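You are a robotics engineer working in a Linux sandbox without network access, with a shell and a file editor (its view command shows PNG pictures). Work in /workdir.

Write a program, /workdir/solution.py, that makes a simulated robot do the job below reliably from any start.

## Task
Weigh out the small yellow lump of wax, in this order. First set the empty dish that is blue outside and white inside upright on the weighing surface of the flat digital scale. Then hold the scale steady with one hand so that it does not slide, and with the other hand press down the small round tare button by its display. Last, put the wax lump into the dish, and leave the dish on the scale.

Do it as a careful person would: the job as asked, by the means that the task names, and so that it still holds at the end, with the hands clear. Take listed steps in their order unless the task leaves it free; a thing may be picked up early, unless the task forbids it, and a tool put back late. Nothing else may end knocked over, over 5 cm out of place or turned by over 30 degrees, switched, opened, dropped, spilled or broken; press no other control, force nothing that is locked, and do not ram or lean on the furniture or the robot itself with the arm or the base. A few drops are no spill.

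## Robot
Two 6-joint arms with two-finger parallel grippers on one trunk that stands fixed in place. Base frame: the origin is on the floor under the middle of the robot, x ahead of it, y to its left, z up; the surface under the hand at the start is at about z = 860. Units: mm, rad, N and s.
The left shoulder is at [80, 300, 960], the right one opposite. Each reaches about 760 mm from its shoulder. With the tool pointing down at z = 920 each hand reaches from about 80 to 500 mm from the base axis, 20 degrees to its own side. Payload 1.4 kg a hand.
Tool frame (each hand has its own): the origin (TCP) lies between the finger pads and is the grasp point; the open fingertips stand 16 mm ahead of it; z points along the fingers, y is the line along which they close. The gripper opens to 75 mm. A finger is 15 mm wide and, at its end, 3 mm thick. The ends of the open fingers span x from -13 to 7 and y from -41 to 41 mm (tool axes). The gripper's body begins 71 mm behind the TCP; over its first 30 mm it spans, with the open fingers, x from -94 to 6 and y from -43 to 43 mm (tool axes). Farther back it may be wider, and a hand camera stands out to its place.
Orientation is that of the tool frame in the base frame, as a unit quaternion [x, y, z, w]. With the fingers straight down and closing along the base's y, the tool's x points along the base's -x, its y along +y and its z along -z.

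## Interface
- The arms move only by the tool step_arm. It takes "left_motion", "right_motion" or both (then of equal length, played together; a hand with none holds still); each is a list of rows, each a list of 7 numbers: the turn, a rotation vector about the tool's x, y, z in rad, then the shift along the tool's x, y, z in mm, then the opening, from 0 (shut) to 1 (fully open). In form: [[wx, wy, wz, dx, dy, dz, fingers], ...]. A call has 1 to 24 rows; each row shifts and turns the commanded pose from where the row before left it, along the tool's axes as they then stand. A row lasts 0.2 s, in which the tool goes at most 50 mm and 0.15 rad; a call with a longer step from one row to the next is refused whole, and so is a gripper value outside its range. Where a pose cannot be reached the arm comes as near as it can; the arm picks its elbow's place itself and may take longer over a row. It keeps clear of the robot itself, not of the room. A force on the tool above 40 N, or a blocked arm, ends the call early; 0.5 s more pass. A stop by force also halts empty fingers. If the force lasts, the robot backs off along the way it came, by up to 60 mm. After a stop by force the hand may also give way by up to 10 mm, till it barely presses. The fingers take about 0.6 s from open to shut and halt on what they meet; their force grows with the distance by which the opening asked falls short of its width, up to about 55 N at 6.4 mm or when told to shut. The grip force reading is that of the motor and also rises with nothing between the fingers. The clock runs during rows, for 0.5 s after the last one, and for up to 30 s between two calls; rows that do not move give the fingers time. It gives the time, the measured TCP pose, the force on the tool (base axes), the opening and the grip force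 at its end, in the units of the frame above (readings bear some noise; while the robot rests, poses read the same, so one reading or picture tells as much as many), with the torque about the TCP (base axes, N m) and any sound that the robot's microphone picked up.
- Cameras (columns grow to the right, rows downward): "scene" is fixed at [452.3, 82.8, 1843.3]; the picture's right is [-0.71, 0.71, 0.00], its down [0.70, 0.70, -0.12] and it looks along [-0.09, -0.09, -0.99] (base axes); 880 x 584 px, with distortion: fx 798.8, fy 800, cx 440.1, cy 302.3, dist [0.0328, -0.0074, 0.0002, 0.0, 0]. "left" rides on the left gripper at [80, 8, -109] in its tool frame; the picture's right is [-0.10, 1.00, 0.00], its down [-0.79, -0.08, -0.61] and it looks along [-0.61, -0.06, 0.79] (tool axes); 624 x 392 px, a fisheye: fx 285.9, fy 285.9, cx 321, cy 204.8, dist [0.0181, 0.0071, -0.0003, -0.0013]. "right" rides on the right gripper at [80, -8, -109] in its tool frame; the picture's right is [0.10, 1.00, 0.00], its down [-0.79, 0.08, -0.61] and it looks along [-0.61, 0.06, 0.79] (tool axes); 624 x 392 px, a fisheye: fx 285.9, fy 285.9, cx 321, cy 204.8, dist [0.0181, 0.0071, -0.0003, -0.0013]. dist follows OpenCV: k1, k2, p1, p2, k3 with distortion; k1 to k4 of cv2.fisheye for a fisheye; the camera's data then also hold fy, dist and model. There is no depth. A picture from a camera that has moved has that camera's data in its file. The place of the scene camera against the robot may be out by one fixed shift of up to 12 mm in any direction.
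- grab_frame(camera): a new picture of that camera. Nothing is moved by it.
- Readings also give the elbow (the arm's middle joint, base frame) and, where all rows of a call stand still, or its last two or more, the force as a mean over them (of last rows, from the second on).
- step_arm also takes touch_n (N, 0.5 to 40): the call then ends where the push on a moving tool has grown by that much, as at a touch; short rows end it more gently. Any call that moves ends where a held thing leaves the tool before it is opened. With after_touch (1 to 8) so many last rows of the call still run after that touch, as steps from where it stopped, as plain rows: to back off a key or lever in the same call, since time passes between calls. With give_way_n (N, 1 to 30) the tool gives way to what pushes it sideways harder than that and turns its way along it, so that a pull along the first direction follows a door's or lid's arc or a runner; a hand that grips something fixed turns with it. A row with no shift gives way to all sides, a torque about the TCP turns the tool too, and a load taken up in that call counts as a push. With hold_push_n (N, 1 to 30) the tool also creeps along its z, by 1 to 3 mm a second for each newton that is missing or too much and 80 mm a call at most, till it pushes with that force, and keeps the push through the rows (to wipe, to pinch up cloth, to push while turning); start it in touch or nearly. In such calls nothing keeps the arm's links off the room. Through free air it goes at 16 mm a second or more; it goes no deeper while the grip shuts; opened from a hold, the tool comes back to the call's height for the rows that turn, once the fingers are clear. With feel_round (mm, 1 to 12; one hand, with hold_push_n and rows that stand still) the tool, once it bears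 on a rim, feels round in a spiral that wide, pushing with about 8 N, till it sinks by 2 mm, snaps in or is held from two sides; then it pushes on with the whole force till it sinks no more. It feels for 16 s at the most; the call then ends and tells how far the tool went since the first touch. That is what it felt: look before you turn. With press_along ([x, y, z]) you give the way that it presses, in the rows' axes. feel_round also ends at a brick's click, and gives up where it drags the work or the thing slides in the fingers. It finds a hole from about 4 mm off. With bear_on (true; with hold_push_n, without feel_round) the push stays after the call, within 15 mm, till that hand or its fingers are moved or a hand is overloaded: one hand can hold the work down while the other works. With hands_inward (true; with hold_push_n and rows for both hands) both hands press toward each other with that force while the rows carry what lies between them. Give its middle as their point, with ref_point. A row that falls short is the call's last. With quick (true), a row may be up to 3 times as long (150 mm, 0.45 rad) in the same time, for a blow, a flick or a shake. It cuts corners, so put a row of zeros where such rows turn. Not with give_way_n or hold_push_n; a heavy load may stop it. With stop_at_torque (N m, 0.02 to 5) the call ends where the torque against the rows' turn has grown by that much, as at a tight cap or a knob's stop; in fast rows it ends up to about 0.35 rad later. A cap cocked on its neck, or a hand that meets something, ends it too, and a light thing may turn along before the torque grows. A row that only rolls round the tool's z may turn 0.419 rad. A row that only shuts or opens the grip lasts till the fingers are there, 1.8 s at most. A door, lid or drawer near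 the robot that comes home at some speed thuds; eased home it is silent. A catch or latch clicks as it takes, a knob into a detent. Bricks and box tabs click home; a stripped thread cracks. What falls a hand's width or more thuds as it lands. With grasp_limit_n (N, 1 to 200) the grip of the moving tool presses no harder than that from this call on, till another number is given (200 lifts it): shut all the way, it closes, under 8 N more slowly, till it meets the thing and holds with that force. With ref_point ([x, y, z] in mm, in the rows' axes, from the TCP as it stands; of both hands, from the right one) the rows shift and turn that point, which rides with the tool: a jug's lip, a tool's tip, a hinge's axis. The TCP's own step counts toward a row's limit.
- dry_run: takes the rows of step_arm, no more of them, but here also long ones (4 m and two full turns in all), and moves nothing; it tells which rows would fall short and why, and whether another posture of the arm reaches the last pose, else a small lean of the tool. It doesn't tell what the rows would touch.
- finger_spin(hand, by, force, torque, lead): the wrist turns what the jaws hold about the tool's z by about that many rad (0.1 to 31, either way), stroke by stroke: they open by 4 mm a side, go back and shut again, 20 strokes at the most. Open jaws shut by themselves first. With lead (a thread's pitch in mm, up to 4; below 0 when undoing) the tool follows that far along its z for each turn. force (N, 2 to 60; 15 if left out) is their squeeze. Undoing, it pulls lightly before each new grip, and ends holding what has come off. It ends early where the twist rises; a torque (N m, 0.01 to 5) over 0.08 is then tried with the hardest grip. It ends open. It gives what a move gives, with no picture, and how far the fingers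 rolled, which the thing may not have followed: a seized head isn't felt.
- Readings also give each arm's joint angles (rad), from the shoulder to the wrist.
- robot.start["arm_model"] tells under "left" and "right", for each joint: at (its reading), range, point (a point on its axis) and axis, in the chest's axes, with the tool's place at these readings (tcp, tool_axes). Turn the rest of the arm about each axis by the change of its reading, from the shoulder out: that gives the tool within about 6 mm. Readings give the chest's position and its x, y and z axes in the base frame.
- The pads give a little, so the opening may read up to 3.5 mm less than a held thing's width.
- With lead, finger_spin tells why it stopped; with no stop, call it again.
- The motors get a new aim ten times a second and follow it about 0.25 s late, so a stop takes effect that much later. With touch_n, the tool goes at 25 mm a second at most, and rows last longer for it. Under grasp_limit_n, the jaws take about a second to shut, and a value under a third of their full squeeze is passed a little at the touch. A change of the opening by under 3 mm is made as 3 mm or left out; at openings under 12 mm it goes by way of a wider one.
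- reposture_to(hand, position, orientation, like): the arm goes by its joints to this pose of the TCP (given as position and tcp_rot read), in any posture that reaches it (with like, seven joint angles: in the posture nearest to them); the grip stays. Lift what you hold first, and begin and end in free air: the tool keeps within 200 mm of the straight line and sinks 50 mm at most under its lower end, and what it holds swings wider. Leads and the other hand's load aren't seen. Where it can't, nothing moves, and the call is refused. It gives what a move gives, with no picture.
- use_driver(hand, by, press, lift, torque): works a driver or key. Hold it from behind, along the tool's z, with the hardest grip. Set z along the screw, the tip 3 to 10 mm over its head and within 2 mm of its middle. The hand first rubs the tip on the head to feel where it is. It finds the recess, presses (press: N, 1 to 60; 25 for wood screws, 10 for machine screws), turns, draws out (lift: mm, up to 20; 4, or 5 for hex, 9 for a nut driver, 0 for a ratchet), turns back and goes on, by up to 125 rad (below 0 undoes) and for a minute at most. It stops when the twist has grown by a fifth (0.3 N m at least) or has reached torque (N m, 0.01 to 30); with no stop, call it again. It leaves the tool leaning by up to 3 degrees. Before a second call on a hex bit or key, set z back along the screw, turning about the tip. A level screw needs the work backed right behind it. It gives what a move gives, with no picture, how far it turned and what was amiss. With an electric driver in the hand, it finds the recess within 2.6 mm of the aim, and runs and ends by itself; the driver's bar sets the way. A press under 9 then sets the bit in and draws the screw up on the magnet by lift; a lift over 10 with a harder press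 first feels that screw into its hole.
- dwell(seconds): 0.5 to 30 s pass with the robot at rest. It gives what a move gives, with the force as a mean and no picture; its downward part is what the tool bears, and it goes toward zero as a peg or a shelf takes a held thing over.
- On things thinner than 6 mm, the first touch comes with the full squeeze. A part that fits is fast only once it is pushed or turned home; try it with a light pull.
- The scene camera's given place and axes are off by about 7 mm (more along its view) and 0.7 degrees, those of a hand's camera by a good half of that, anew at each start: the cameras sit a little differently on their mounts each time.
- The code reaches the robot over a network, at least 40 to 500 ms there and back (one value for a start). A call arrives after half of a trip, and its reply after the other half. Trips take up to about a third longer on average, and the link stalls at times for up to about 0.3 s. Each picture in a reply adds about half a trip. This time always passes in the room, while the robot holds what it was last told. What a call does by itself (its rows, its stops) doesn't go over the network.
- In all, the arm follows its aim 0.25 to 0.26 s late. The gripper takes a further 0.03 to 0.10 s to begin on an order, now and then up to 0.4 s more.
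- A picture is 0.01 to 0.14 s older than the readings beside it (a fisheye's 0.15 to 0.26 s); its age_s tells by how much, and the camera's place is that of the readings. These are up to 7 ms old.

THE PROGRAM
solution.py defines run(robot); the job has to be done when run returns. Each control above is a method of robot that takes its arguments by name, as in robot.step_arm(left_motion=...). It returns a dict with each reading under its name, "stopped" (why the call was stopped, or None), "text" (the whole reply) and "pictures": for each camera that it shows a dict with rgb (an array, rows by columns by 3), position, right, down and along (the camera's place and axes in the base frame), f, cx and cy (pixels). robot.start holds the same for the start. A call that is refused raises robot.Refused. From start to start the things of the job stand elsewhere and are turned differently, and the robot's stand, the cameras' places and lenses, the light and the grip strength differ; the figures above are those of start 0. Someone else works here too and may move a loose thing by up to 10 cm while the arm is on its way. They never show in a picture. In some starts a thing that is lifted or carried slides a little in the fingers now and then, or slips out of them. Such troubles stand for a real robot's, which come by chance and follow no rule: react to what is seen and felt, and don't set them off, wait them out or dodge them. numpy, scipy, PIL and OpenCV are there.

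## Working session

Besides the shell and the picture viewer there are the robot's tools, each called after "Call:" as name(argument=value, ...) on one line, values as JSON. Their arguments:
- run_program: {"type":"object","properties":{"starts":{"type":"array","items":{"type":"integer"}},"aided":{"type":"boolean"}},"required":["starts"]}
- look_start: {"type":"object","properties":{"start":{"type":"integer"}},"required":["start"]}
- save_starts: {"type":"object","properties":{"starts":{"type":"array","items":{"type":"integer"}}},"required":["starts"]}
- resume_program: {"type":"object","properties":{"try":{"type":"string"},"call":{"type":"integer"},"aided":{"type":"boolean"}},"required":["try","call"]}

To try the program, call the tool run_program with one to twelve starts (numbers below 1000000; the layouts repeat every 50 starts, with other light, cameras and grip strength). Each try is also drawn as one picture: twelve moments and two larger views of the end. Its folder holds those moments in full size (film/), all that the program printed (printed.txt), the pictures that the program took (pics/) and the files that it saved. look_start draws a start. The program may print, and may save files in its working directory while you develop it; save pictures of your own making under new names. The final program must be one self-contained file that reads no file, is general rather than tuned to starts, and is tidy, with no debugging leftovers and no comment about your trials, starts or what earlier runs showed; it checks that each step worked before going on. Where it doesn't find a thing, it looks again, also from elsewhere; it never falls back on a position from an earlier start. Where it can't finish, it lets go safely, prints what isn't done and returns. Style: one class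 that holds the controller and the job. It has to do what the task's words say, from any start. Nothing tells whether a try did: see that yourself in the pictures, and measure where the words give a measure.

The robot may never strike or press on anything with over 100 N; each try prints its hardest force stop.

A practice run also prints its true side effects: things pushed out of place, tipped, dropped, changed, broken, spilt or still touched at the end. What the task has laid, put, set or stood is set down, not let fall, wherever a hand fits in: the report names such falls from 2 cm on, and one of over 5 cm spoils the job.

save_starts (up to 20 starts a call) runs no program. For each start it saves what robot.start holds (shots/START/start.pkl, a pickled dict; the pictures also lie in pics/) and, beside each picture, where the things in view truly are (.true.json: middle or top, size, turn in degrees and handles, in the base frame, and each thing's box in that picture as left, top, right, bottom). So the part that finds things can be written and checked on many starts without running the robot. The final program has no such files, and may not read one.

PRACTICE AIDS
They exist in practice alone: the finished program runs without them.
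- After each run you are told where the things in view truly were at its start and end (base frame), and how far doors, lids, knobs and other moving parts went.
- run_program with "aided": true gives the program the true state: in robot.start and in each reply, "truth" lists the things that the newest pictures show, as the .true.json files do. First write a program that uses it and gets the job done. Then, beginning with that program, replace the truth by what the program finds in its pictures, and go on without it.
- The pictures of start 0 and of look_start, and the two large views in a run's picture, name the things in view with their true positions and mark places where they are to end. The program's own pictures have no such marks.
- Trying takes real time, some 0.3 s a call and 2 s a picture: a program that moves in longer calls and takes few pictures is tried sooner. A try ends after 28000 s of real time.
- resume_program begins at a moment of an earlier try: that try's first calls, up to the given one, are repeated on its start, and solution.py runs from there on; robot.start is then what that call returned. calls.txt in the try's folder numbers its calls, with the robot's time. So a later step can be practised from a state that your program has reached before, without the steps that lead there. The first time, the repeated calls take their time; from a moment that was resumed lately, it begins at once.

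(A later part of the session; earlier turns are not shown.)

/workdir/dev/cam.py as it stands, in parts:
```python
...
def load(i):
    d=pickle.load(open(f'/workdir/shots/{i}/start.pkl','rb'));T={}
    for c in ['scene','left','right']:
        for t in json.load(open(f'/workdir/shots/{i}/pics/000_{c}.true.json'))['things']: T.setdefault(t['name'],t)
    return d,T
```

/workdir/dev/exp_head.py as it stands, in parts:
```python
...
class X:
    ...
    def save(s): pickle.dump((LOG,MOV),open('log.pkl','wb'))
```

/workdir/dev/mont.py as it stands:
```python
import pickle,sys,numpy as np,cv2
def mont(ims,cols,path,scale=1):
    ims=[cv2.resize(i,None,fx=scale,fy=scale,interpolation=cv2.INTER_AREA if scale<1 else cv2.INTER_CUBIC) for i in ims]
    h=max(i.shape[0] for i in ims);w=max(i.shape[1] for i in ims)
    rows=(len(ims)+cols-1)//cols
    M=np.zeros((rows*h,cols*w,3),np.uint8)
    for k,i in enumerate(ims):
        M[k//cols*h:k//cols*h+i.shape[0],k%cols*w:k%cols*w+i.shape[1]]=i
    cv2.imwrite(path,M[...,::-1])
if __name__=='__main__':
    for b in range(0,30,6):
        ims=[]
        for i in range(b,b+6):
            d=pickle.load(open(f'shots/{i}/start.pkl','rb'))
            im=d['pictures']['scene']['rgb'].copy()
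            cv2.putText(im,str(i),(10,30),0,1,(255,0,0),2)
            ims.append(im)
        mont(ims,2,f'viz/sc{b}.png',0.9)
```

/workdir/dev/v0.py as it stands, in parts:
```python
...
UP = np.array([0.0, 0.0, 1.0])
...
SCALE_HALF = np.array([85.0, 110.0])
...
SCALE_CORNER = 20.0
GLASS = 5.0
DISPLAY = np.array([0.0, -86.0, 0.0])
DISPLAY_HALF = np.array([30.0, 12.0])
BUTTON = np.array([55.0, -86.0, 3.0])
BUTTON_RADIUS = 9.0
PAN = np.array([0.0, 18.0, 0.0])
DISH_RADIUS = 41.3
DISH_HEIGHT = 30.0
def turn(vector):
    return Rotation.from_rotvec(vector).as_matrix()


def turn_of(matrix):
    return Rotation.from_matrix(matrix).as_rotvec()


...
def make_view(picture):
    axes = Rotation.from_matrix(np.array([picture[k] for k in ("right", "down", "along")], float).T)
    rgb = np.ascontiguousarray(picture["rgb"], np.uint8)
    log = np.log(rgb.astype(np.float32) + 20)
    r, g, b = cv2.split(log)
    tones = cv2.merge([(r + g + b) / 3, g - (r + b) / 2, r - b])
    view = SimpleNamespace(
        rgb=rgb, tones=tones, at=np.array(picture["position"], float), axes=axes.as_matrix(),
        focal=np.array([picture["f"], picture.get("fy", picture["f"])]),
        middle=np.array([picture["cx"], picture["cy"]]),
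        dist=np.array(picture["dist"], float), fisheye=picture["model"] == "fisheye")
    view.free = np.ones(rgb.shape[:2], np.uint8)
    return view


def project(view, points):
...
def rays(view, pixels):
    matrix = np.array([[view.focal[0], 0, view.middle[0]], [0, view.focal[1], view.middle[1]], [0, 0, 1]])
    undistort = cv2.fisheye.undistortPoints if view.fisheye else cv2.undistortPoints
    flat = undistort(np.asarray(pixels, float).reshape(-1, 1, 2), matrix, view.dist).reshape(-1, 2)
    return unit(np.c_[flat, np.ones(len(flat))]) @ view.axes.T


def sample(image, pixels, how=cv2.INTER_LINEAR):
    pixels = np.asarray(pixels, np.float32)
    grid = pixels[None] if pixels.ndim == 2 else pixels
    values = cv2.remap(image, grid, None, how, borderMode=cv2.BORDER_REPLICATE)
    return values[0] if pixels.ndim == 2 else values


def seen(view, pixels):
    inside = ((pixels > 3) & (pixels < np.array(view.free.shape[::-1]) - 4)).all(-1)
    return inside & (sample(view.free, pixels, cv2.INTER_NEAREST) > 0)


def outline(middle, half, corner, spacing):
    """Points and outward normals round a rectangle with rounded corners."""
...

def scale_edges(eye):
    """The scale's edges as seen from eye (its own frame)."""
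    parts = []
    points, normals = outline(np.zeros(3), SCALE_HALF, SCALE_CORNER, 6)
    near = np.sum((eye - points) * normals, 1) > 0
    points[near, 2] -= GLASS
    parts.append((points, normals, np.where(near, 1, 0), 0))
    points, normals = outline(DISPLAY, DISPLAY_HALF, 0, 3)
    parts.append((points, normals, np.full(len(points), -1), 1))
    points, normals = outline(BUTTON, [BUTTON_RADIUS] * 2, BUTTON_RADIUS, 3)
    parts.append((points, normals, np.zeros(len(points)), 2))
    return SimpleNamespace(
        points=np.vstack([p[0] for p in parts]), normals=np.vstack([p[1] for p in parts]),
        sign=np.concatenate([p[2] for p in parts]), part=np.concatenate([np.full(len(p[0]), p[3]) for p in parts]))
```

View /workdir/viz/a.png

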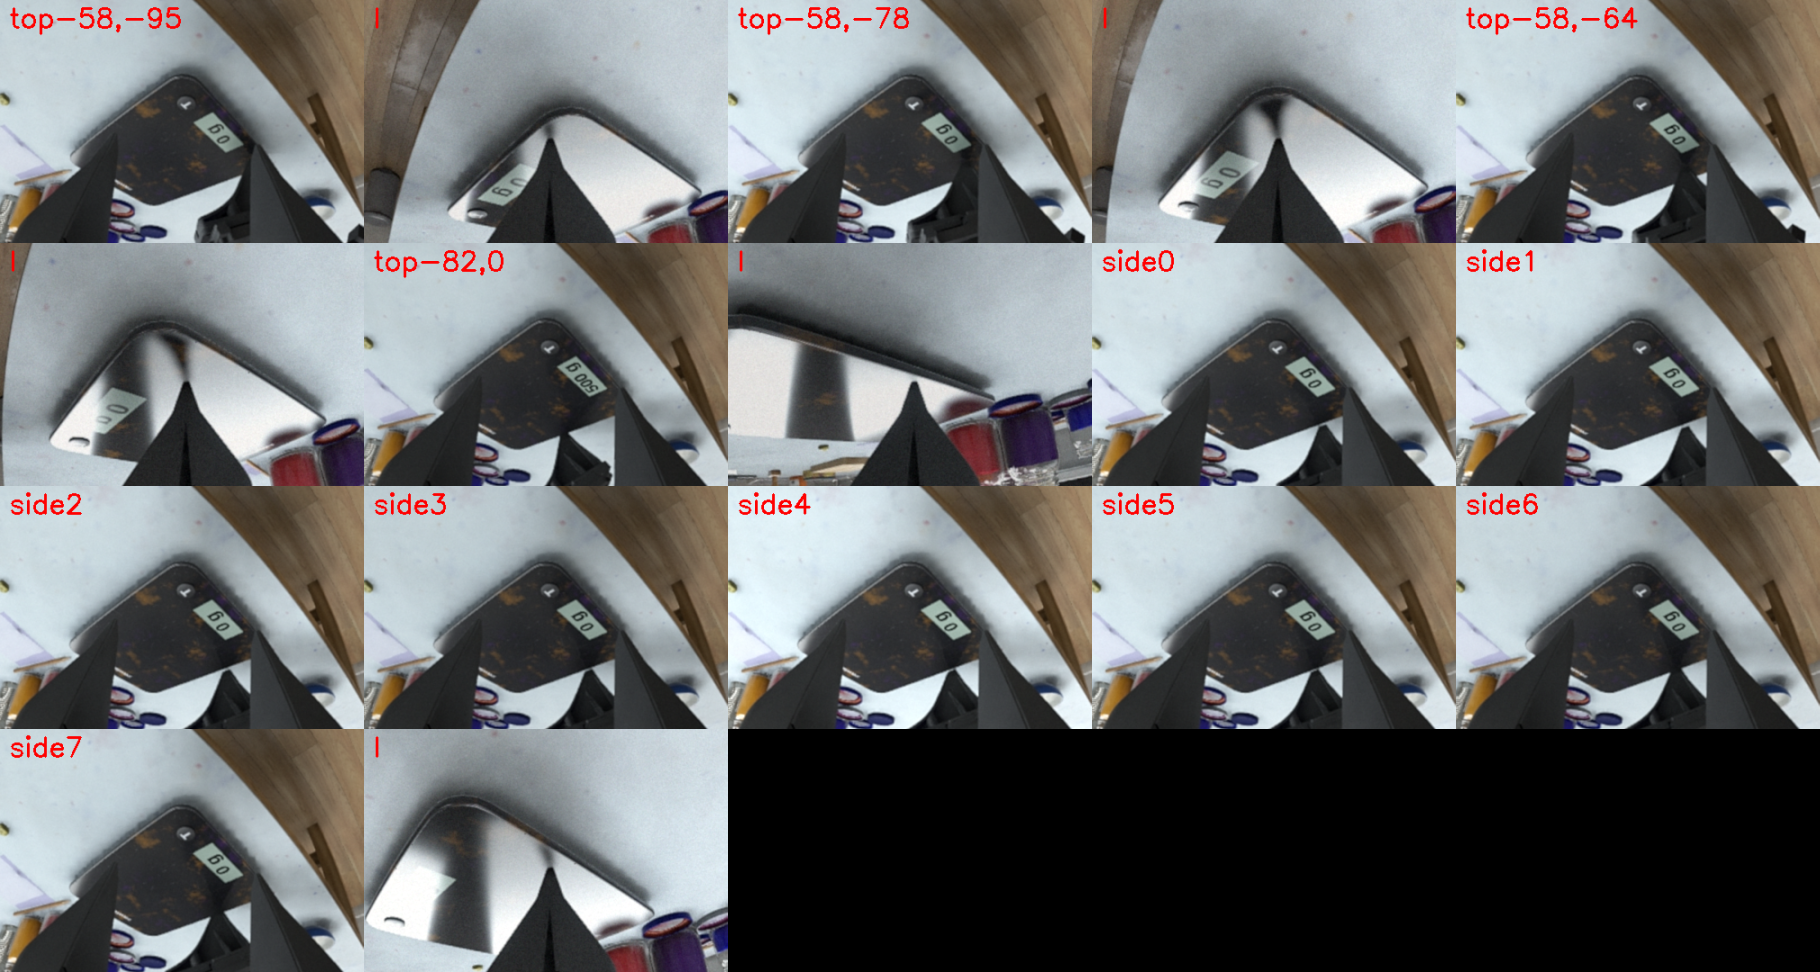

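```bash
cd /workdir; python3 - <<'E'
s=open('dev/v0.py').read()
s=s[:s.index('def scale_edges')]
s+='''def edge_model(parts):
    """Join (points, normals, sign, name) parts; sign 1 is brighter outside, -1 inside, 0 either."""
    return SimpleNamespace(
        points=np.vstack([p[0] for p in parts]), normals=np.vstack([p[1] for p in parts]),
        sign=np.concatenate([np.broadcast_to(p[2], len(p[0])) for p in parts]),
        part=np.concatenate([[p[3]] * len(p[0]) for p in parts]))


def scale_edges(eye):
    """The scale's edges as they show from eye (in the scale's frame)."""
    points, normals = outline(np.zeros(3), SCALE_HALF, SCALE_CORNER, 6)
    near = np.sum((eye - points) * normals, 1) > 0
    points[near, 2] -= GLASS
    return edge_model([
        (points, normals, near.astype(int), "outline"),
        (*outline(DISPLAY, DISPLAY_HALF, 0, 3), -1, "display"),
        (*outline(BUTTON, [BUTTON_RADIUS] * 2, BUTTON_RADIUS, 5), 0, "button")])


def dish_edges(eye):
    return edge_model([(*outline(np.zeros(3), [DISH_RADIUS] * 2, DISH_RADIUS, 4), -1, "outline")])


SCALE = SimpleNamespace(edges=scale_edges, contrast=np.diag([1.0, 1.5, 1.0]), brighter=np.array([1.0, 2.0, 0.0]))
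DISH = SimpleNamespace(edges=dish_edges, contrast=np.diag([0.25, 0.0, 1.0]), brighter=np.array([0.1, 0.0, 1.0]))


def edge_distances(tones, kind):
    """Distance to the nearest edge: 16 maps by the way it brightens, then 8 by direction alone."""
    fine = cv2.merge([cv2.GaussianBlur(c, (0, 0), s) for c, s in zip(cv2.split(tones), (0.8, 1.2, 1.2))])
    gy, gx = np.gradient(fine, axis=(0, 1))
    cx, cy = gx @ kind.contrast, gy @ kind.contrast
    spread, skew = np.sum(cx * cx - cy * cy, -1), 2 * np.sum(cx * cy, -1)
    angle = np.arctan2(skew, spread) / 2
    angle += np.pi * (np.cos(angle) * (gx @ kind.brighter) + np.sin(angle) * (gy @ kind.brighter) < 0)
    size = np.hypot(spread, skew) ** 0.5
    floor = np.clip(2 * np.median(size), 0.007, 0.02)
    size = np.minimum(size / floor * 100, 20000)
    edges = cv2.Canny((size * np.cos(angle)).astype(np.int16), (size * np.sin(angle)).astype(np.int16),
                      100, 170, L2gradient=True) > 0
    edges &= (size > 1.25 * cv2.GaussianBlur(size, (0, 0), 3)) | (size > 600)
    maps = [cv2.distanceTransform((~edges | (np.cos(angle - k * np.pi / 8) < 0.93)).astype(np.uint8), cv2.DIST_L2, 5)
            for k in range(16)]
    return np.array(maps + [np.minimum(maps[k], maps[k + 8]) for k in range(8)])


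def edge_slots(outward, sign):
    """Which of the distance maps holds edges with these normals in the picture."""
    k = np.round(np.arctan2(outward[:, 1], outward[:, 0]) / (np.pi / 8)).astype(int)
    return np.where(sign == 0, 16 + k % 8, (k + 8 * (sign < 0)) % 16)


def fit(view, kind, at, yaw, spread, pivot=None, tries=2):
    """Lay a thing's edges on the picture. spread: doubt in x, y, z, the camera's two leans and yaw."""
    pivot = at if pivot is None else pivot
    spread = np.array(spread, float)
    model = kind.edges((view.at - at) @ turn(yaw * UP))
    maps = edge_distances(view.tones, kind)
    height, width = maps.shape[1:]
    stack = maps.reshape(-1, width)

    def pixels(guesses, points):
        x = guesses * spread
        level = points @ turn(np.outer(yaw + x[:, 5], UP)).transpose(0, 2, 1) + (at - pivot + x[:, :3])[:, None]
        return project(view, pivot + level @ turn(x[:, 3:] * [1, 1, 0]).transpose(0, 2, 1))

    def slots_at(guess):
        here, along, out = (pixels(guess[None], model.points + step)[0]
                            for step in (0, np.cross(UP, model.normals), model.normals))
        across = (along - here)[:, ::-1] * [1, -1]
        return edge_slots(across * np.sign(np.sum(across * (out - here), 1))[:, None], model.sign)

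    def gaps(guesses, slots):
        uv = pixels(guesses, model.points)
        return sample(stack, uv + np.outer(slots, [0, height])), seen(view, uv)

    def score(guesses, slots, reach):
        gap, visible = gaps(guesses, slots)
        match = np.where(visible, np.maximum(1 - gap / reach, 0), 0.3)
        return match.mean(1) - 0.003 * np.sum(guesses ** 2, 1)

    random = np.random.default_rng(0)
    best = []
    for _ in range(tries):
        crowd, slots = random.normal(size=(1500, 6)), slots_at(np.zeros(6))
        for reach, size, rounds in ((12, 250, 10), (7, 150, 14), (4, 80, 16), (2.5, 40, 30)):
            marks = score(crowd, slots, reach)
            order = np.argsort(-marks)[:size]
            crowd, marks = crowd[order], marks[order]
            for _ in range(rounds):
                a, b, c = random.integers(size, size=(3, size))
                leaders = np.argsort(-marks)[c // 5]
                trial = crowd + random.uniform(0.2, 0.8, (size, 1)) * (crowd[a] - crowd[b])
                trial += random.uniform(0, 0.6, (size, 1)) * (crowd[leaders] - crowd)
                new = score(trial, slots, reach)
                crowd[new > marks] = trial[new > marks]
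                marks = np.maximum(marks, new)
            slots = slots_at(crowd[marks.argmax()]) if reach <= 4 else slots
        best.append((marks.max(), crowd[marks.argmax()], slots))
    mark, guess, slots = max(best, key=lambda b: b[0])
    gap, visible = (v[0] for v in gaps(guess[None], slots))
    x = guess * spread
    share = {name: float(np.sum((gap < 1.5) & visible & (model.part == name)) / np.sum(model.part == name))
             for name in np.unique(model.part)}
    return SimpleNamespace(at=at + x[:3], yaw=yaw + x[5], lean=turn(x[3:] * [1, 1, 0]), pivot=pivot, share=share,
                           mark=mark, uv=pixels(guess[None], model.points)[0], ok=(gap < 1.5) & visible)


def top_view(view, z, middle, half, pitch):
    """The plane at height z as seen from above, with the place of each cell."""
    x, y = np.meshgrid(*(np.arange(m - h, m + h, pitch) for m, h in zip(middle, half)))
    places = np.stack([x, y, np.full_like(x, z)], -1)
    uv = project(view, places)
    return sample(view.tones, uv), seen(view, uv), places


def sweep(view, kind, z, yaws, count, reach=2.5, middle=(540.0, 0.0), half=(400.0, 620.0), pitch=2.0):
    """The likeliest places and turns of a thing on the table, best first."""
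    tones, visible, places = top_view(view, z, middle, half, pitch)
    match = np.where(visible, np.maximum(1 - edge_distances(tones, kind) / reach, 0), 0.15).astype(np.float32)
    model = kind.edges(1000 * UP)
    pad = int(np.linalg.norm(model.points, axis=1).max() / pitch) + 2
    match = np.pad(match, ((0, 0), (pad, pad), (pad, pad)))
    rows, columns = visible.shape
    totals = []
    for yaw in yaws:
        cells = np.round(model.points @ turn(yaw * UP).T / pitch).astype(int) + pad
        slots = edge_slots(model.normals @ turn(yaw * UP).T, model.sign)
        totals.append(sum(match[k, r:r + rows, c:c + columns] for k, (c, r, _) in zip(slots, cells)) / len(slots))
    total, turns = np.max(totals, 0), np.argmax(totals, 0)
    peaks = np.argwhere((total == ndimage.maximum_filter(total, 15)) & (total > 0.2))
    peaks = sorted(map(tuple, peaks), key=lambda p: -total[p])[:count]
    return [(places[p], yaws[turns[p]], total[p]) for p in peaks]
'''
open('dev/v1.py','w').write(s)
E
cat > dev/t2.py <<'E'
import sys,time;sys.path.insert(0,'dev')
from v1 import *
from cam import load
from mont import mont
np.set_printoptions(precision=1,suppress=True,linewidth=200)
acc=[]
for i in range(30):
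    d,T=load(i);v=make_view(d['pictures']['scene']);t0=time.time()
    c=sweep(v,SCALE,878.,np.radians(np.arange(-180,180,4.)),2);t1=time.time()
    f=fit(v,SCALE,c[0][0],c[0][1],[3,3,5,.01,.01,.03]);t2=time.time()
    s=T['pigment scale'];e=f.at-s['centre']-9*UP
    c2=sweep(v,DISH,890.,[0.],2)
    g=fit(v,DISH,c2[0][0],0,[3,3,5,.01,.01,0],tries=1)
    print(i,'scale %.2f %.2f'%(c[0][2],c[1][2]),e,'%.1f'%(np.degrees(f.yaw)-s['yaw']),np.array(list(f.share.values())),'dish',np.array([k[2]*10 for k in c2]),g.at-T['weighing dish']['centre']-15*UP-e,'%.2f'%g.share['outline'],'%.1f %.1f'%(t1-t0,t2-t1))
    X,Y=np.meshgrid(np.arange(-100,100,.25),np.arange(125,-125,-.25));P=np.stack([X,Y,0*X],-1)@turn(f.yaw*UP).T+f.at
    P=f.pivot+(P-f.pivot)@f.lean.T
    if i!=5: acc.append(sample(v.rgb,project(v,P),cv2.INTER_CUBIC))
np.save('viz/avg.npy',np.median(acc,0))
E
python3 dev/t2.py
```

```text
0 scale 0.73 0.35 [18.7 -5.5 -5.2] -0.4 [0.8 1.  1. ] dish [7.2 5.4] [  2.3   2.  -12.5] 1.00 1.2 0.5
1 scale 0.90 0.41 [-2.6  9.5 -2.4] -0.0 [0.8 1.  1. ] dish [7.8 5.9] [ 0.8  5.8 -7.1] 1.00 1.2 0.5
2 scale 0.79 0.39 [ 0.5 -5.7  0.7] 0.3 [1. 1. 1.] dish [7.3 3.4] [  7.9   0.2 -15.2] 1.00 1.1 0.5
3 scale 0.72 0.37 [10.2 13.7 -4.9] -0.1 [1.  1.  0.9] dish [7.1 6. ] [ 3.  -0.6 -8.7] 1.00 1.1 0.5
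4 scale 0.72 0.40 [-13.9  -6.4  10.3] 0.2 [1.  1.  0.9] dish [8.7 5.1] [  0.8   6.7 -12.3] 1.00 1.1 0.4
5 scale 0.64 0.38 [-18.   -6.4  -1.1] 0.5 [0.4 1.  0.9] dish [7.1 4.5] [0.2 0.9 0.4] 0.88 1.1 0.4
6 scale 0.71 0.41 [-6.2 -5.8  2.6] -0.1 [0.9 1.  0.8] dish [6.8 5.2] [  2.5   7.5 -10.1] 0.84 1.0 0.4
7 scale 0.63 0.35 [-9.4 -0.1  0.2] -0.8 [0.6 1.  0.7] dish [7.9 5. ] [  4.2   1.6 -10.3] 1.00 0.9 0.4
8 scale 0.75 0.36 [16.9 -1.5 10.3] -0.1 [0.5 1.  1. ] dish [8.2 6.2] [  3.3   2.6 -14.3] 1.00 1.0 0.4
9 scale 0.78 0.41 [ -6.4 -15.9   8.7] 0.3 [0.8 1.  0.7] dish [7.8 6.1] [  9.6   0.6 -19.4] 1.00 1.0 0.4
10 scale 0.73 0.40 [ 7.  -6.3  0.8] -0.5 [0.8 1.  1. ] dish [7.3 5.4] [  4.8   5.3 -14.5] 1.00 1.0 0.4
11 scale 0.73 0.36 [5.  6.2 1.7] 0.9 [1. 1. 1.] dish [7.6 6.2] [ -0.8   1.5 -11.4] 1.00 1.0 0.4
12 scale 0.71 0.41 [11.9  2.7  5.4] 0.1 [0.2 1.  0.8] dish [8.1 5.8] [  4.8   8.1 -12.2] 1.00 1.0 0.4
13 scale 0.83 0.41 [-11.4   5.5   6.8] 0.1 [1.  1.  0.8] dish [7.6 5.1] [ 3.5  9.7 -8. ] 0.86 0.9 0.4
14 scale 0.66 0.38 [ 4.  -5.  13.1] -0.9 [0.5 1.  1. ] dish [6.9 6.5] [  4.9   8.2 -15.1] 0.83 1.0 0.4
15 scale 0.80 0.37 [ -1.3 -13.2   3.5] 0.2 [1. 1. 1.] dish [7.6 5.1] [  4.   -0.  -17.2] 1.00 1.0 0.4
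16 scale 0.69 0.38 [  8.9 -12.1  -5.5] -0.3 [1.  1.  0.9] dish [5.7 5.3] [  0.1   3.1 -10. ] 0.81 1.0 0.4
17 scale 0.77 0.37 [-9.6 -8.  -7.4] -0.4 [0.3 1.  1. ] dish [6.2 5.3] [ 2.9  3.5 -5.9] 1.00 1.1 0.4
18 scale 0.78 0.36 [-9.7 11.2 -0.4] -0.4 [1. 1. 1.] dish [7.5 5.4] [  2.8   2.  -13.7] 1.00 1.0 0.5
19 scale 0.63 0.34 [ 9.5 -6.1 -9.5] -0.0 [0.8 1.  0.8] dish [6.3 4.1] [ 0.9 -0.5 -5.1] 1.00 1.0 0.4
20 scale 0.81 0.46 [11.2 -7.8  2.3] 0.0 [1. 1. 1.] dish [7.6 3.2] [  2.1   4.2 -12.3] 1.00 1.0 0.4
21 scale 0.68 0.38 [-2.3 26.9 14.1] -0.0 [0.2 1.  0.9] dish [8.9 6.5] [ 8.9  1.2 -9.8] 0.97 1.0 0.4
22 scale 0.78 0.42 [15.6  0.7  1.8] 0.3 [0.  1.  0.9] dish [8.2 5.8] [ 3.2  5.3 -8.3] 1.00 1.1 0.4
23 scale 0.72 0.38 [-11.3   1.3 -12.2] -0.1 [0.8 1.  1. ] dish [6.2 4.6] [-2.4  1.4 -1.1] 1.00 1.1 0.5
24 scale 0.73 0.38 [ -2.1 -17.1   0.9] -0.6 [0.9 1.  1. ] dish [5.8 2.8] [  2.4   4.3 -15.5] 0.80 1.0 0.5
25 scale 0.64 0.37 [-8.2 11.4 -0.4] -0.5 [0.8 1.  0.9] dish [5.6 4.9] [ 6.8  3.4 -8.1] 0.70 1.1 0.5
26 scale 0.74 0.37 [ 7.1 -8.2  2.4] -0.6 [0.8 1.  0.9] dish [7.1 5. ] [  3.9   0.9 -20.5] 1.00 1.3 0.5
27 scale 0.73 0.45 [-2.6  4.   1.4] 0.2 [1. 1. 1.] dish [7.2 5.1] [  1.3   4.4 -16.4] 1.00 1.2 0.5
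28 scale 0.72 0.41 [ 5.8  6.5 -0.5] -0.3 [0.9 1.  1. ] dish [7.6 2.8] [-1.6  3.5 -7.5] 1.00 1.2 0.5
29 scale 0.70 0.40 [11.   5.   0.5] -0.1 [0.9 1.  0.8] dish [7.3 5.2] [  6.5   3.4 -13.9] 1.00 1.2 0.5
```

```bash
cd /workdir; cat > dev/t3.py <<'E'
import sys,time;sys.path.insert(0,'dev')
from v1 import *
from cam import load
from mont import mont
np.set_printoptions(precision=2,suppress=True,linewidth=200)
A=np.load('viz/avg.npy');G=A[...,1].astype(float)
xs=np.arange(-100,100,.25);ys=np.arange(125,-125,-.25)
def peaks(prof,ax):
    g=np.abs(np.gradient(ndimage.gaussian_filter1d(prof,2)));k=np.where((g==ndimage.maximum_filter1d(g,15))&(g>.25*g.max()))[0];return ax[k]
print('x outline',peaks(G[300:700].mean(0),xs));print('y outline',peaks(G[:,130:250].mean(1),ys))
print('disp x',peaks(G[(ys<-76)&(ys>-78)].mean(0),xs),'disp y',peaks(G[:,(abs(xs)>22)&(abs(xs)<27)].mean(1),ys))
print('diag',peaks(np.array([G[k,k] for k in range(200)]),xs[:200]),ys[:1])
print('btn x',peaks(G[(ys<-85)&(ys>-87)].mean(0)[550:720],xs[550:720]))
# fingertips: topmost dark point near the predicted place
res={'left':[],'right':[]}
for i in range(30):
    d,T=load(i)
    for h in res:
        v=make_view(d['pictures'][h]);R=Rotation.from_quat(d[h+'_tcp_rot']).as_matrix();p=np.array(d[h+'_position']);gap=d[h+'_finger_gap']
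        uv=[]
        for s in(-1,1):
            c=np.round(project(v,p+R@[7,s*(gap/2+1),16])).astype(int);w=v.rgb[c[1]-22:c[1]+22,c[0]-22:c[0]+22].mean(2).astype(np.float32)
            if np.percentile(w[:8],5)<100: break
            w=cv2.resize(w,None,fx=4,fy=4);lab,n=ndimage.label(w<(np.median(w[:40])+np.percentile(w[-20:],10))/2)
            k=np.bincount(lab[-1][lab[-1]>0]).argmax();yy,xx=np.nonzero(lab==k);top=yy.min()
            uv.append([c[0]-22+(xx[yy<top+6].mean()+.5)/4-.5,c[1]-22+top/4-.5])
        if len(uv)<2: continue
        r=rays(v,uv)@R;cam=(v.at-p)@R
        # distances along the two rays such that the tips lie gap+2 apart along y
        k=np.linalg.lstsq(np.c_[-r[0],r[1]],[0,gap+2,0],rcond=None)[0]
        res[h].append(cam+(r[0]*k[0]+r[1]*k[1])/2)
for h in res: print(h,len(res[h]),np.mean(res[h],0),np.std(res[h],0))
cv2.imwrite('viz/a.png',A[600:,:,::-1].astype(np.uint8))
E
python3 dev/t3.py
```

```text
x outline [-85.25  84.75]
y outline [ 110.   -110.25 -118.5  -123.25]
disp x [-85.5  -30.5  -12.5   -6.5   30.75  84.5 ] disp y [ 110.25  -74.    -98.5  -110.5 ]
diag [-79.25] [125.]
btn x [48.   54.5  57.25 65.75]
left 3 [ 7.24  0.68 12.45] [0.13 1.6  2.26]
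right 3 [ 6.68 -1.16 14.01] [2.71 3.17 2.15]
```

View /workdir/viz/a.png

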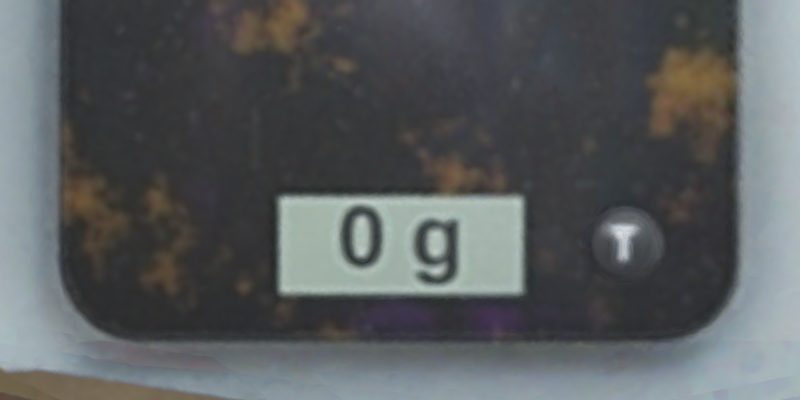

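```bash
cd /workdir; python3 - <<'E'
s=open('dev/v1.py').read()
s=s.replace("DISH_RADIUS = 41.3","DISH_RADIUS = 40.6").replace("np.float32) + 20)","np.float32) + 40)").replace("0.007, 0.02)","0.006, 0.017)")
s+='''

TIP = np.array([7.0, 0.0, 15.0])
FINGER = np.array([[8, -1, 17], [8, 4, 17], [8, 11, -8], [8, 30, -52], [8, 30, -66], [8, -1, -66],
                   [-6, -1, 17], [-6, 4, 17], [-30, -1, -30], [-85, -1, -60], [-85, 30, -60]], float)


def hide_fingers(view, tcp, axes, gap):
    for side in (-1, 1):
        corners = (FINGER + [0, gap / 2, 0]) * [1, side, 1]
        lines = corners[:, None, None] + np.linspace(0, 1, 9)[:, None] * (corners[None, :, None] - corners[:, None, None])
        pixels = np.round(project(view, tcp + lines @ axes.T)).astype(np.int32)
        cv2.polylines(view.free, list(pixels.reshape(-1, 9, 2)), False, 0, 3)
    view.free[-60:] = 0
    view.free[:] = ~ndimage.binary_fill_holes(view.free == 0)


def tip_pixel(view, near):
    """The end of the dark finger near that pixel, if it stands out from a light ground."""
    left, top = np.round(near).astype(int) - 24
    patch = cv2.resize(view.rgb[top:top + 48, left:left + 48].max(2).astype(np.float32), None, fx=4, fy=4)
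    ground, finger = np.median(patch[:40]), np.percentile(patch[-24:], 10)
    if ground < 1.7 * finger + 15:
        return None
    labels, _ = ndimage.label(patch < (ground + finger) / 2)
    rows, columns = np.nonzero(labels == np.bincount(labels[-1][labels[-1] > 0]).argmax())
    if rows.min() < 8 or np.ptp(columns[rows < rows.min() + 32]) > 48:
        return None
    return np.array([left + (columns[rows < rows.min() + 6].mean() + 0.5) / 4, top + rows.min() / 4]) - 0.5


def camera_shift(view, tcp, axes, gap):
    """By how much the camera's given place is out (tool axes), judged by the two fingertips."""
    across = axes[:, 1] * (gap + 2)
    tips = [tip_pixel(view, project(view, tcp + axes @ TIP + side * across)) for side in (-0.5, 0.5)]
    if any(tip is None for tip in tips):
        return None
    sights = rays(view, tips)
    lengths = np.linalg.lstsq(np.c_[-sights[0], sights[1]], across, rcond=None)[0]
    miss = np.linalg.norm(lengths[1] * sights[1] - lengths[0] * sights[0] - across)
    shift = TIP - (view.at + lengths @ sights / 2 - tcp) @ axes
    return shift if miss < 2.5 and np.linalg.norm(shift) < 13 else None
'''
open('dev/v1.py','w').write(s)
E
cat > dev/t4.py <<'E'
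import sys,time,pickle;sys.path.insert(0,'dev')
from v1 import *
from mont import mont
np.set_printoptions(precision=1,suppress=True,linewidth=200)
def rd(r,h): return np.array(r[h+'_position']),Rotation.from_quat(r[h+'_tcp_rot']).as_matrix(),r[h+'_finger_gap']
L=pickle.load(open('runs/003_start5/log.pkl','rb'))
for t,r,g in L[:4]: print(t,camera_shift(make_view(g['pictures']['left']),*rd(r,'left')))
ims=[];rng=np.random.default_rng(1)
for s in [8,19,20,13]:
    L=pickle.load(open(f'runs/005_start{s}/log.pkl','rb'))[0];sh={}
    for tag,r,g in L:
        h=list(g['pictures'])[0]
        if tag in('d0','d1','w0','w1','w2'):
            c=camera_shift(make_view(g['pictures'][h]),*rd(r,h));print(s,tag,c,end='; ')
            if c is not None: sh.setdefault(h,c)
    print()
    if s==8: L=L+[('T'+a,b,c) for a,b,c in pickle.load(open(f'runs/007_start8/log.pkl','rb'))[0][1:9]]
    for tag,r,g in L:
        if tag=='park': T={t['name']:t for t in g['truth']}
        if tag not in('d0','d1','p0','h0','h1','b0','b1','Tl'): continue
        h=list(g['pictures'])[0];v=make_view(g['pictures'][h]);p,R,gap=rd(r,h);v.at+=R@sh.get(h,np.zeros(3));hide_fingers(v,p,R,gap)
        o=T['weighing dish' if tag[0]=='d' else 'pigment scale'];at=np.array(o['centre'])+UP*o['size'][2]/2;yaw=np.radians(o['yaw']);t0=time.time()
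        f=fit(v,DISH if tag[0]=='d' else SCALE,at+np.r_[rng.normal(size=2)*12,0],yaw,[14,14,7,.04,.04,.05*(tag[0]!='d')],p+R@TIP)
        tip=(p+R@TIP-f.at)@turn(f.yaw*UP)
        print(s,tag,'lean',np.degrees(turn_of(f.lean))[:2],'yaw %.1f'%np.degrees(f.yaw-yaw),'tip err',tip@turn(yaw*UP).T+at-p-R@TIP if tag!='Tl' else ('TIP',tip),np.array(list(f.share.values()))*10,'%.2f %.1fs'%(f.mark,time.time()-t0))
        im=v.rgb.copy();im[(cv2.Canny(v.free*255,10,20)>0)]=(255,255,0)
        for q,ww in zip(f.uv,f.ok): cv2.circle(im,tuple(np.round(q).astype(int)),1,(0,255,0) if ww else (255,0,0),-1)
        if tag not in('b0','Tl','d0','h0'): ims.append(im[:340,60:564])
mont(ims,4,'viz/a.png',.8)
E
python3 dev/t4.py
```

```text
g75 None
g0.6 [-1.   2.7  9.2]
g0.4 [-1.8  2.8 10.3]
g0.15 None
8 d0 None; 8 d1 [-1.3  1.5  7.3]; 8 w0 None; 8 w1 [-4.6  1.9 10.5]; 8 w2 [-4.6  1.7 10.3]; 
8 d0 lean [-1.3  0.8] yaw 0.0 tip err [-0.1 -0.5 13. ] [10.] 0.90 0.2s
8 d1 lean [-1.9  1.3] yaw 0.0 tip err [-0.9 -3.  11.9] [9.2] 0.87 0.2s
8 p0 lean [-1.7  1.9] yaw 2.5 tip err [ 0.8 -1.  10.5] [0.  8.9 6.7] 0.65 0.3s
8 h0 lean [-2.4  2.9] yaw 2.9 tip err [-1.3  1.9  4.2] [7.5 9.5 5.5] 0.58 0.3s
8 h1 lean [-2.3  3. ] yaw 2.0 tip err [-0.8  5.1  7.7] [7.5 8.  5.8] 0.56 0.3s
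8 b0 lean [-0.6  1.3] yaw -0.3 tip err [-4.4 -7.6  8.7] [0.8 8.6 7.5] 0.66 0.3s
8 b1 lean [-0.2  1.3] yaw -0.5 tip err [-5.2 -7.6  7.7] [0.8 8.6 6.9] 0.62 0.4s
8 Tl lean [-0.9  0.5] yaw 3.7 tip err ('TIP', array([-58.7, -94. ,  10.7])) [1.7 3.8 4.3] 0.43 0.4s
8 Tl lean [-2.6  2.8] yaw 2.8 tip err ('TIP', array([-61.6, -85.1,   6.6])) [5.8 5.7 4.6] 0.47 0.3s
8 Tl lean [-2.7  2.7] yaw 2.5 tip err ('TIP', array([-63.3, -71.3,   6.4])) [3.3 5.4 5.2] 0.48 0.3s
8 Tl lean [-3.9  2.8] yaw 2.1 tip err ('TIP', array([-80.3,  -7.8,   5.7])) [2.5 0.  6.4] 0.39 0.3s
19 d0 None; 19 d1 [-2.9 -0.7  5.8]; 19 w0 [-6.2  3.9  4.1]; 19 w1 [-7.1  4.   5.3]; 19 w2 None; 
19 d0 lean [-1.9 -3.1] yaw 0.0 tip err [ 7.1 23.1 -1.3] [8.9] 0.82 0.2s
19 d1 lean [-1.  -2.9] yaw 0.0 tip err [ 3.8 19.6 -4.1] [8.3] 0.78 0.2s
19 p0 lean [-1.7 -1.7] yaw -5.2 tip err [ 3.3 22.7 -6.3] [0.  0.  6.6] 0.54 0.3s
19 h0 lean [-3.4 -2.2] yaw -4.5 tip err [-2.  17.7 -2.5] [2.5 7.7 5.7] 0.53 0.3s
19 h1 lean [-3.  -2.3] yaw -5.0 tip err [-0.1 19.7 -2.9] [3.3 7.3 6. ] 0.53 0.3s
19 b0 lean [ 0.2 -2.1] yaw 2.8 tip err [-5.1 -5.3 -0.2] [8.3 9.6 5. ] 0.59 0.4s
19 b1 lean [-0.  -2.2] yaw 2.8 tip err [-4.5 -5.4  1.4] [6.7 8.8 4.6] 0.57 0.4s
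20 d0 None; 20 d1 [ 0.5 -1.6  4.5]; 20 w0 None; 20 w1 None; 20 w2 None; 
20 d0 lean [-0.  -0.5] yaw 0.0 tip err [-3.7 10.8  2.6] [9.2] 0.85 0.2s
20 d1 lean [-0.2 -0.4] yaw 0.0 tip err [-3.2  6.9  0.4] [7.5] 0.73 0.2s
20 p0 lean [ 0.8 -1.8] yaw -1.7 tip err [ 1.  11.7  1.9] [0.  4.5 6.6] 0.61 0.4s
20 h0 lean [-1.8 -1.1] yaw -1.6 tip err [ 1.3 -8.2 -0.5] [2.5 0.2 7. ] 0.38 0.4s
20 h1 lean [0.7 1.5] yaw -2.8 tip err [ -1.1 -11.   -7.4] [3.3 2.1 4.4] 0.31 0.3s
20 b0 lean [-3.  -0.6] yaw 1.8 tip err [  2.    7.6 -13.5] [8.3 9.8 5.2] 0.61 0.3s
20 b1 lean [-2.9 -1. ] yaw 1.4 tip err [  1.1   7.4 -12.3] [7.5 8.8 5.4] 0.56 0.3s
13 d0 None; 13 d1 [-0.1  0.5 10.7]; 13 w0 None; 13 w1 [-2.4  0.8  6.7]; 13 w2 None; 
13 d0 lean [-2.9  0.8] yaw 0.0 tip err [-1.8 -2.4 12.7] [10.] 0.90 0.2s
13 d1 lean [-2.3  0.8] yaw 0.0 tip err [-1.2 -2.3 11.2] [9.2] 0.85 0.2s
13 p0 lean [-1.5  1.8] yaw 1.6 tip err [0.9 0.6 9.1] [0.  0.4 6.5] 0.53 0.3s
13 h0 lean [-1.2  1.4] yaw 2.6 tip err [-1.5  3.7  6.2] [0.  4.8 7.8] 0.64 0.3s
13 h1 lean [-1.5  1.7] yaw 1.9 tip err [-0.5  4.3  4.9] [0.  2.3 7.8] 0.59 0.4s
13 b0 lean [ 1.3 -4.1] yaw 0.7 tip err [ -8.2 -15.2   0.4] [6.7 9.8 6.3] 0.63 0.4s
13 b1 lean [ 1.4 -4.7] yaw 0.7 tip err [ -6.5 -16.3   0.3] [2.5 9.1 5.7] 0.60 0.4s
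```

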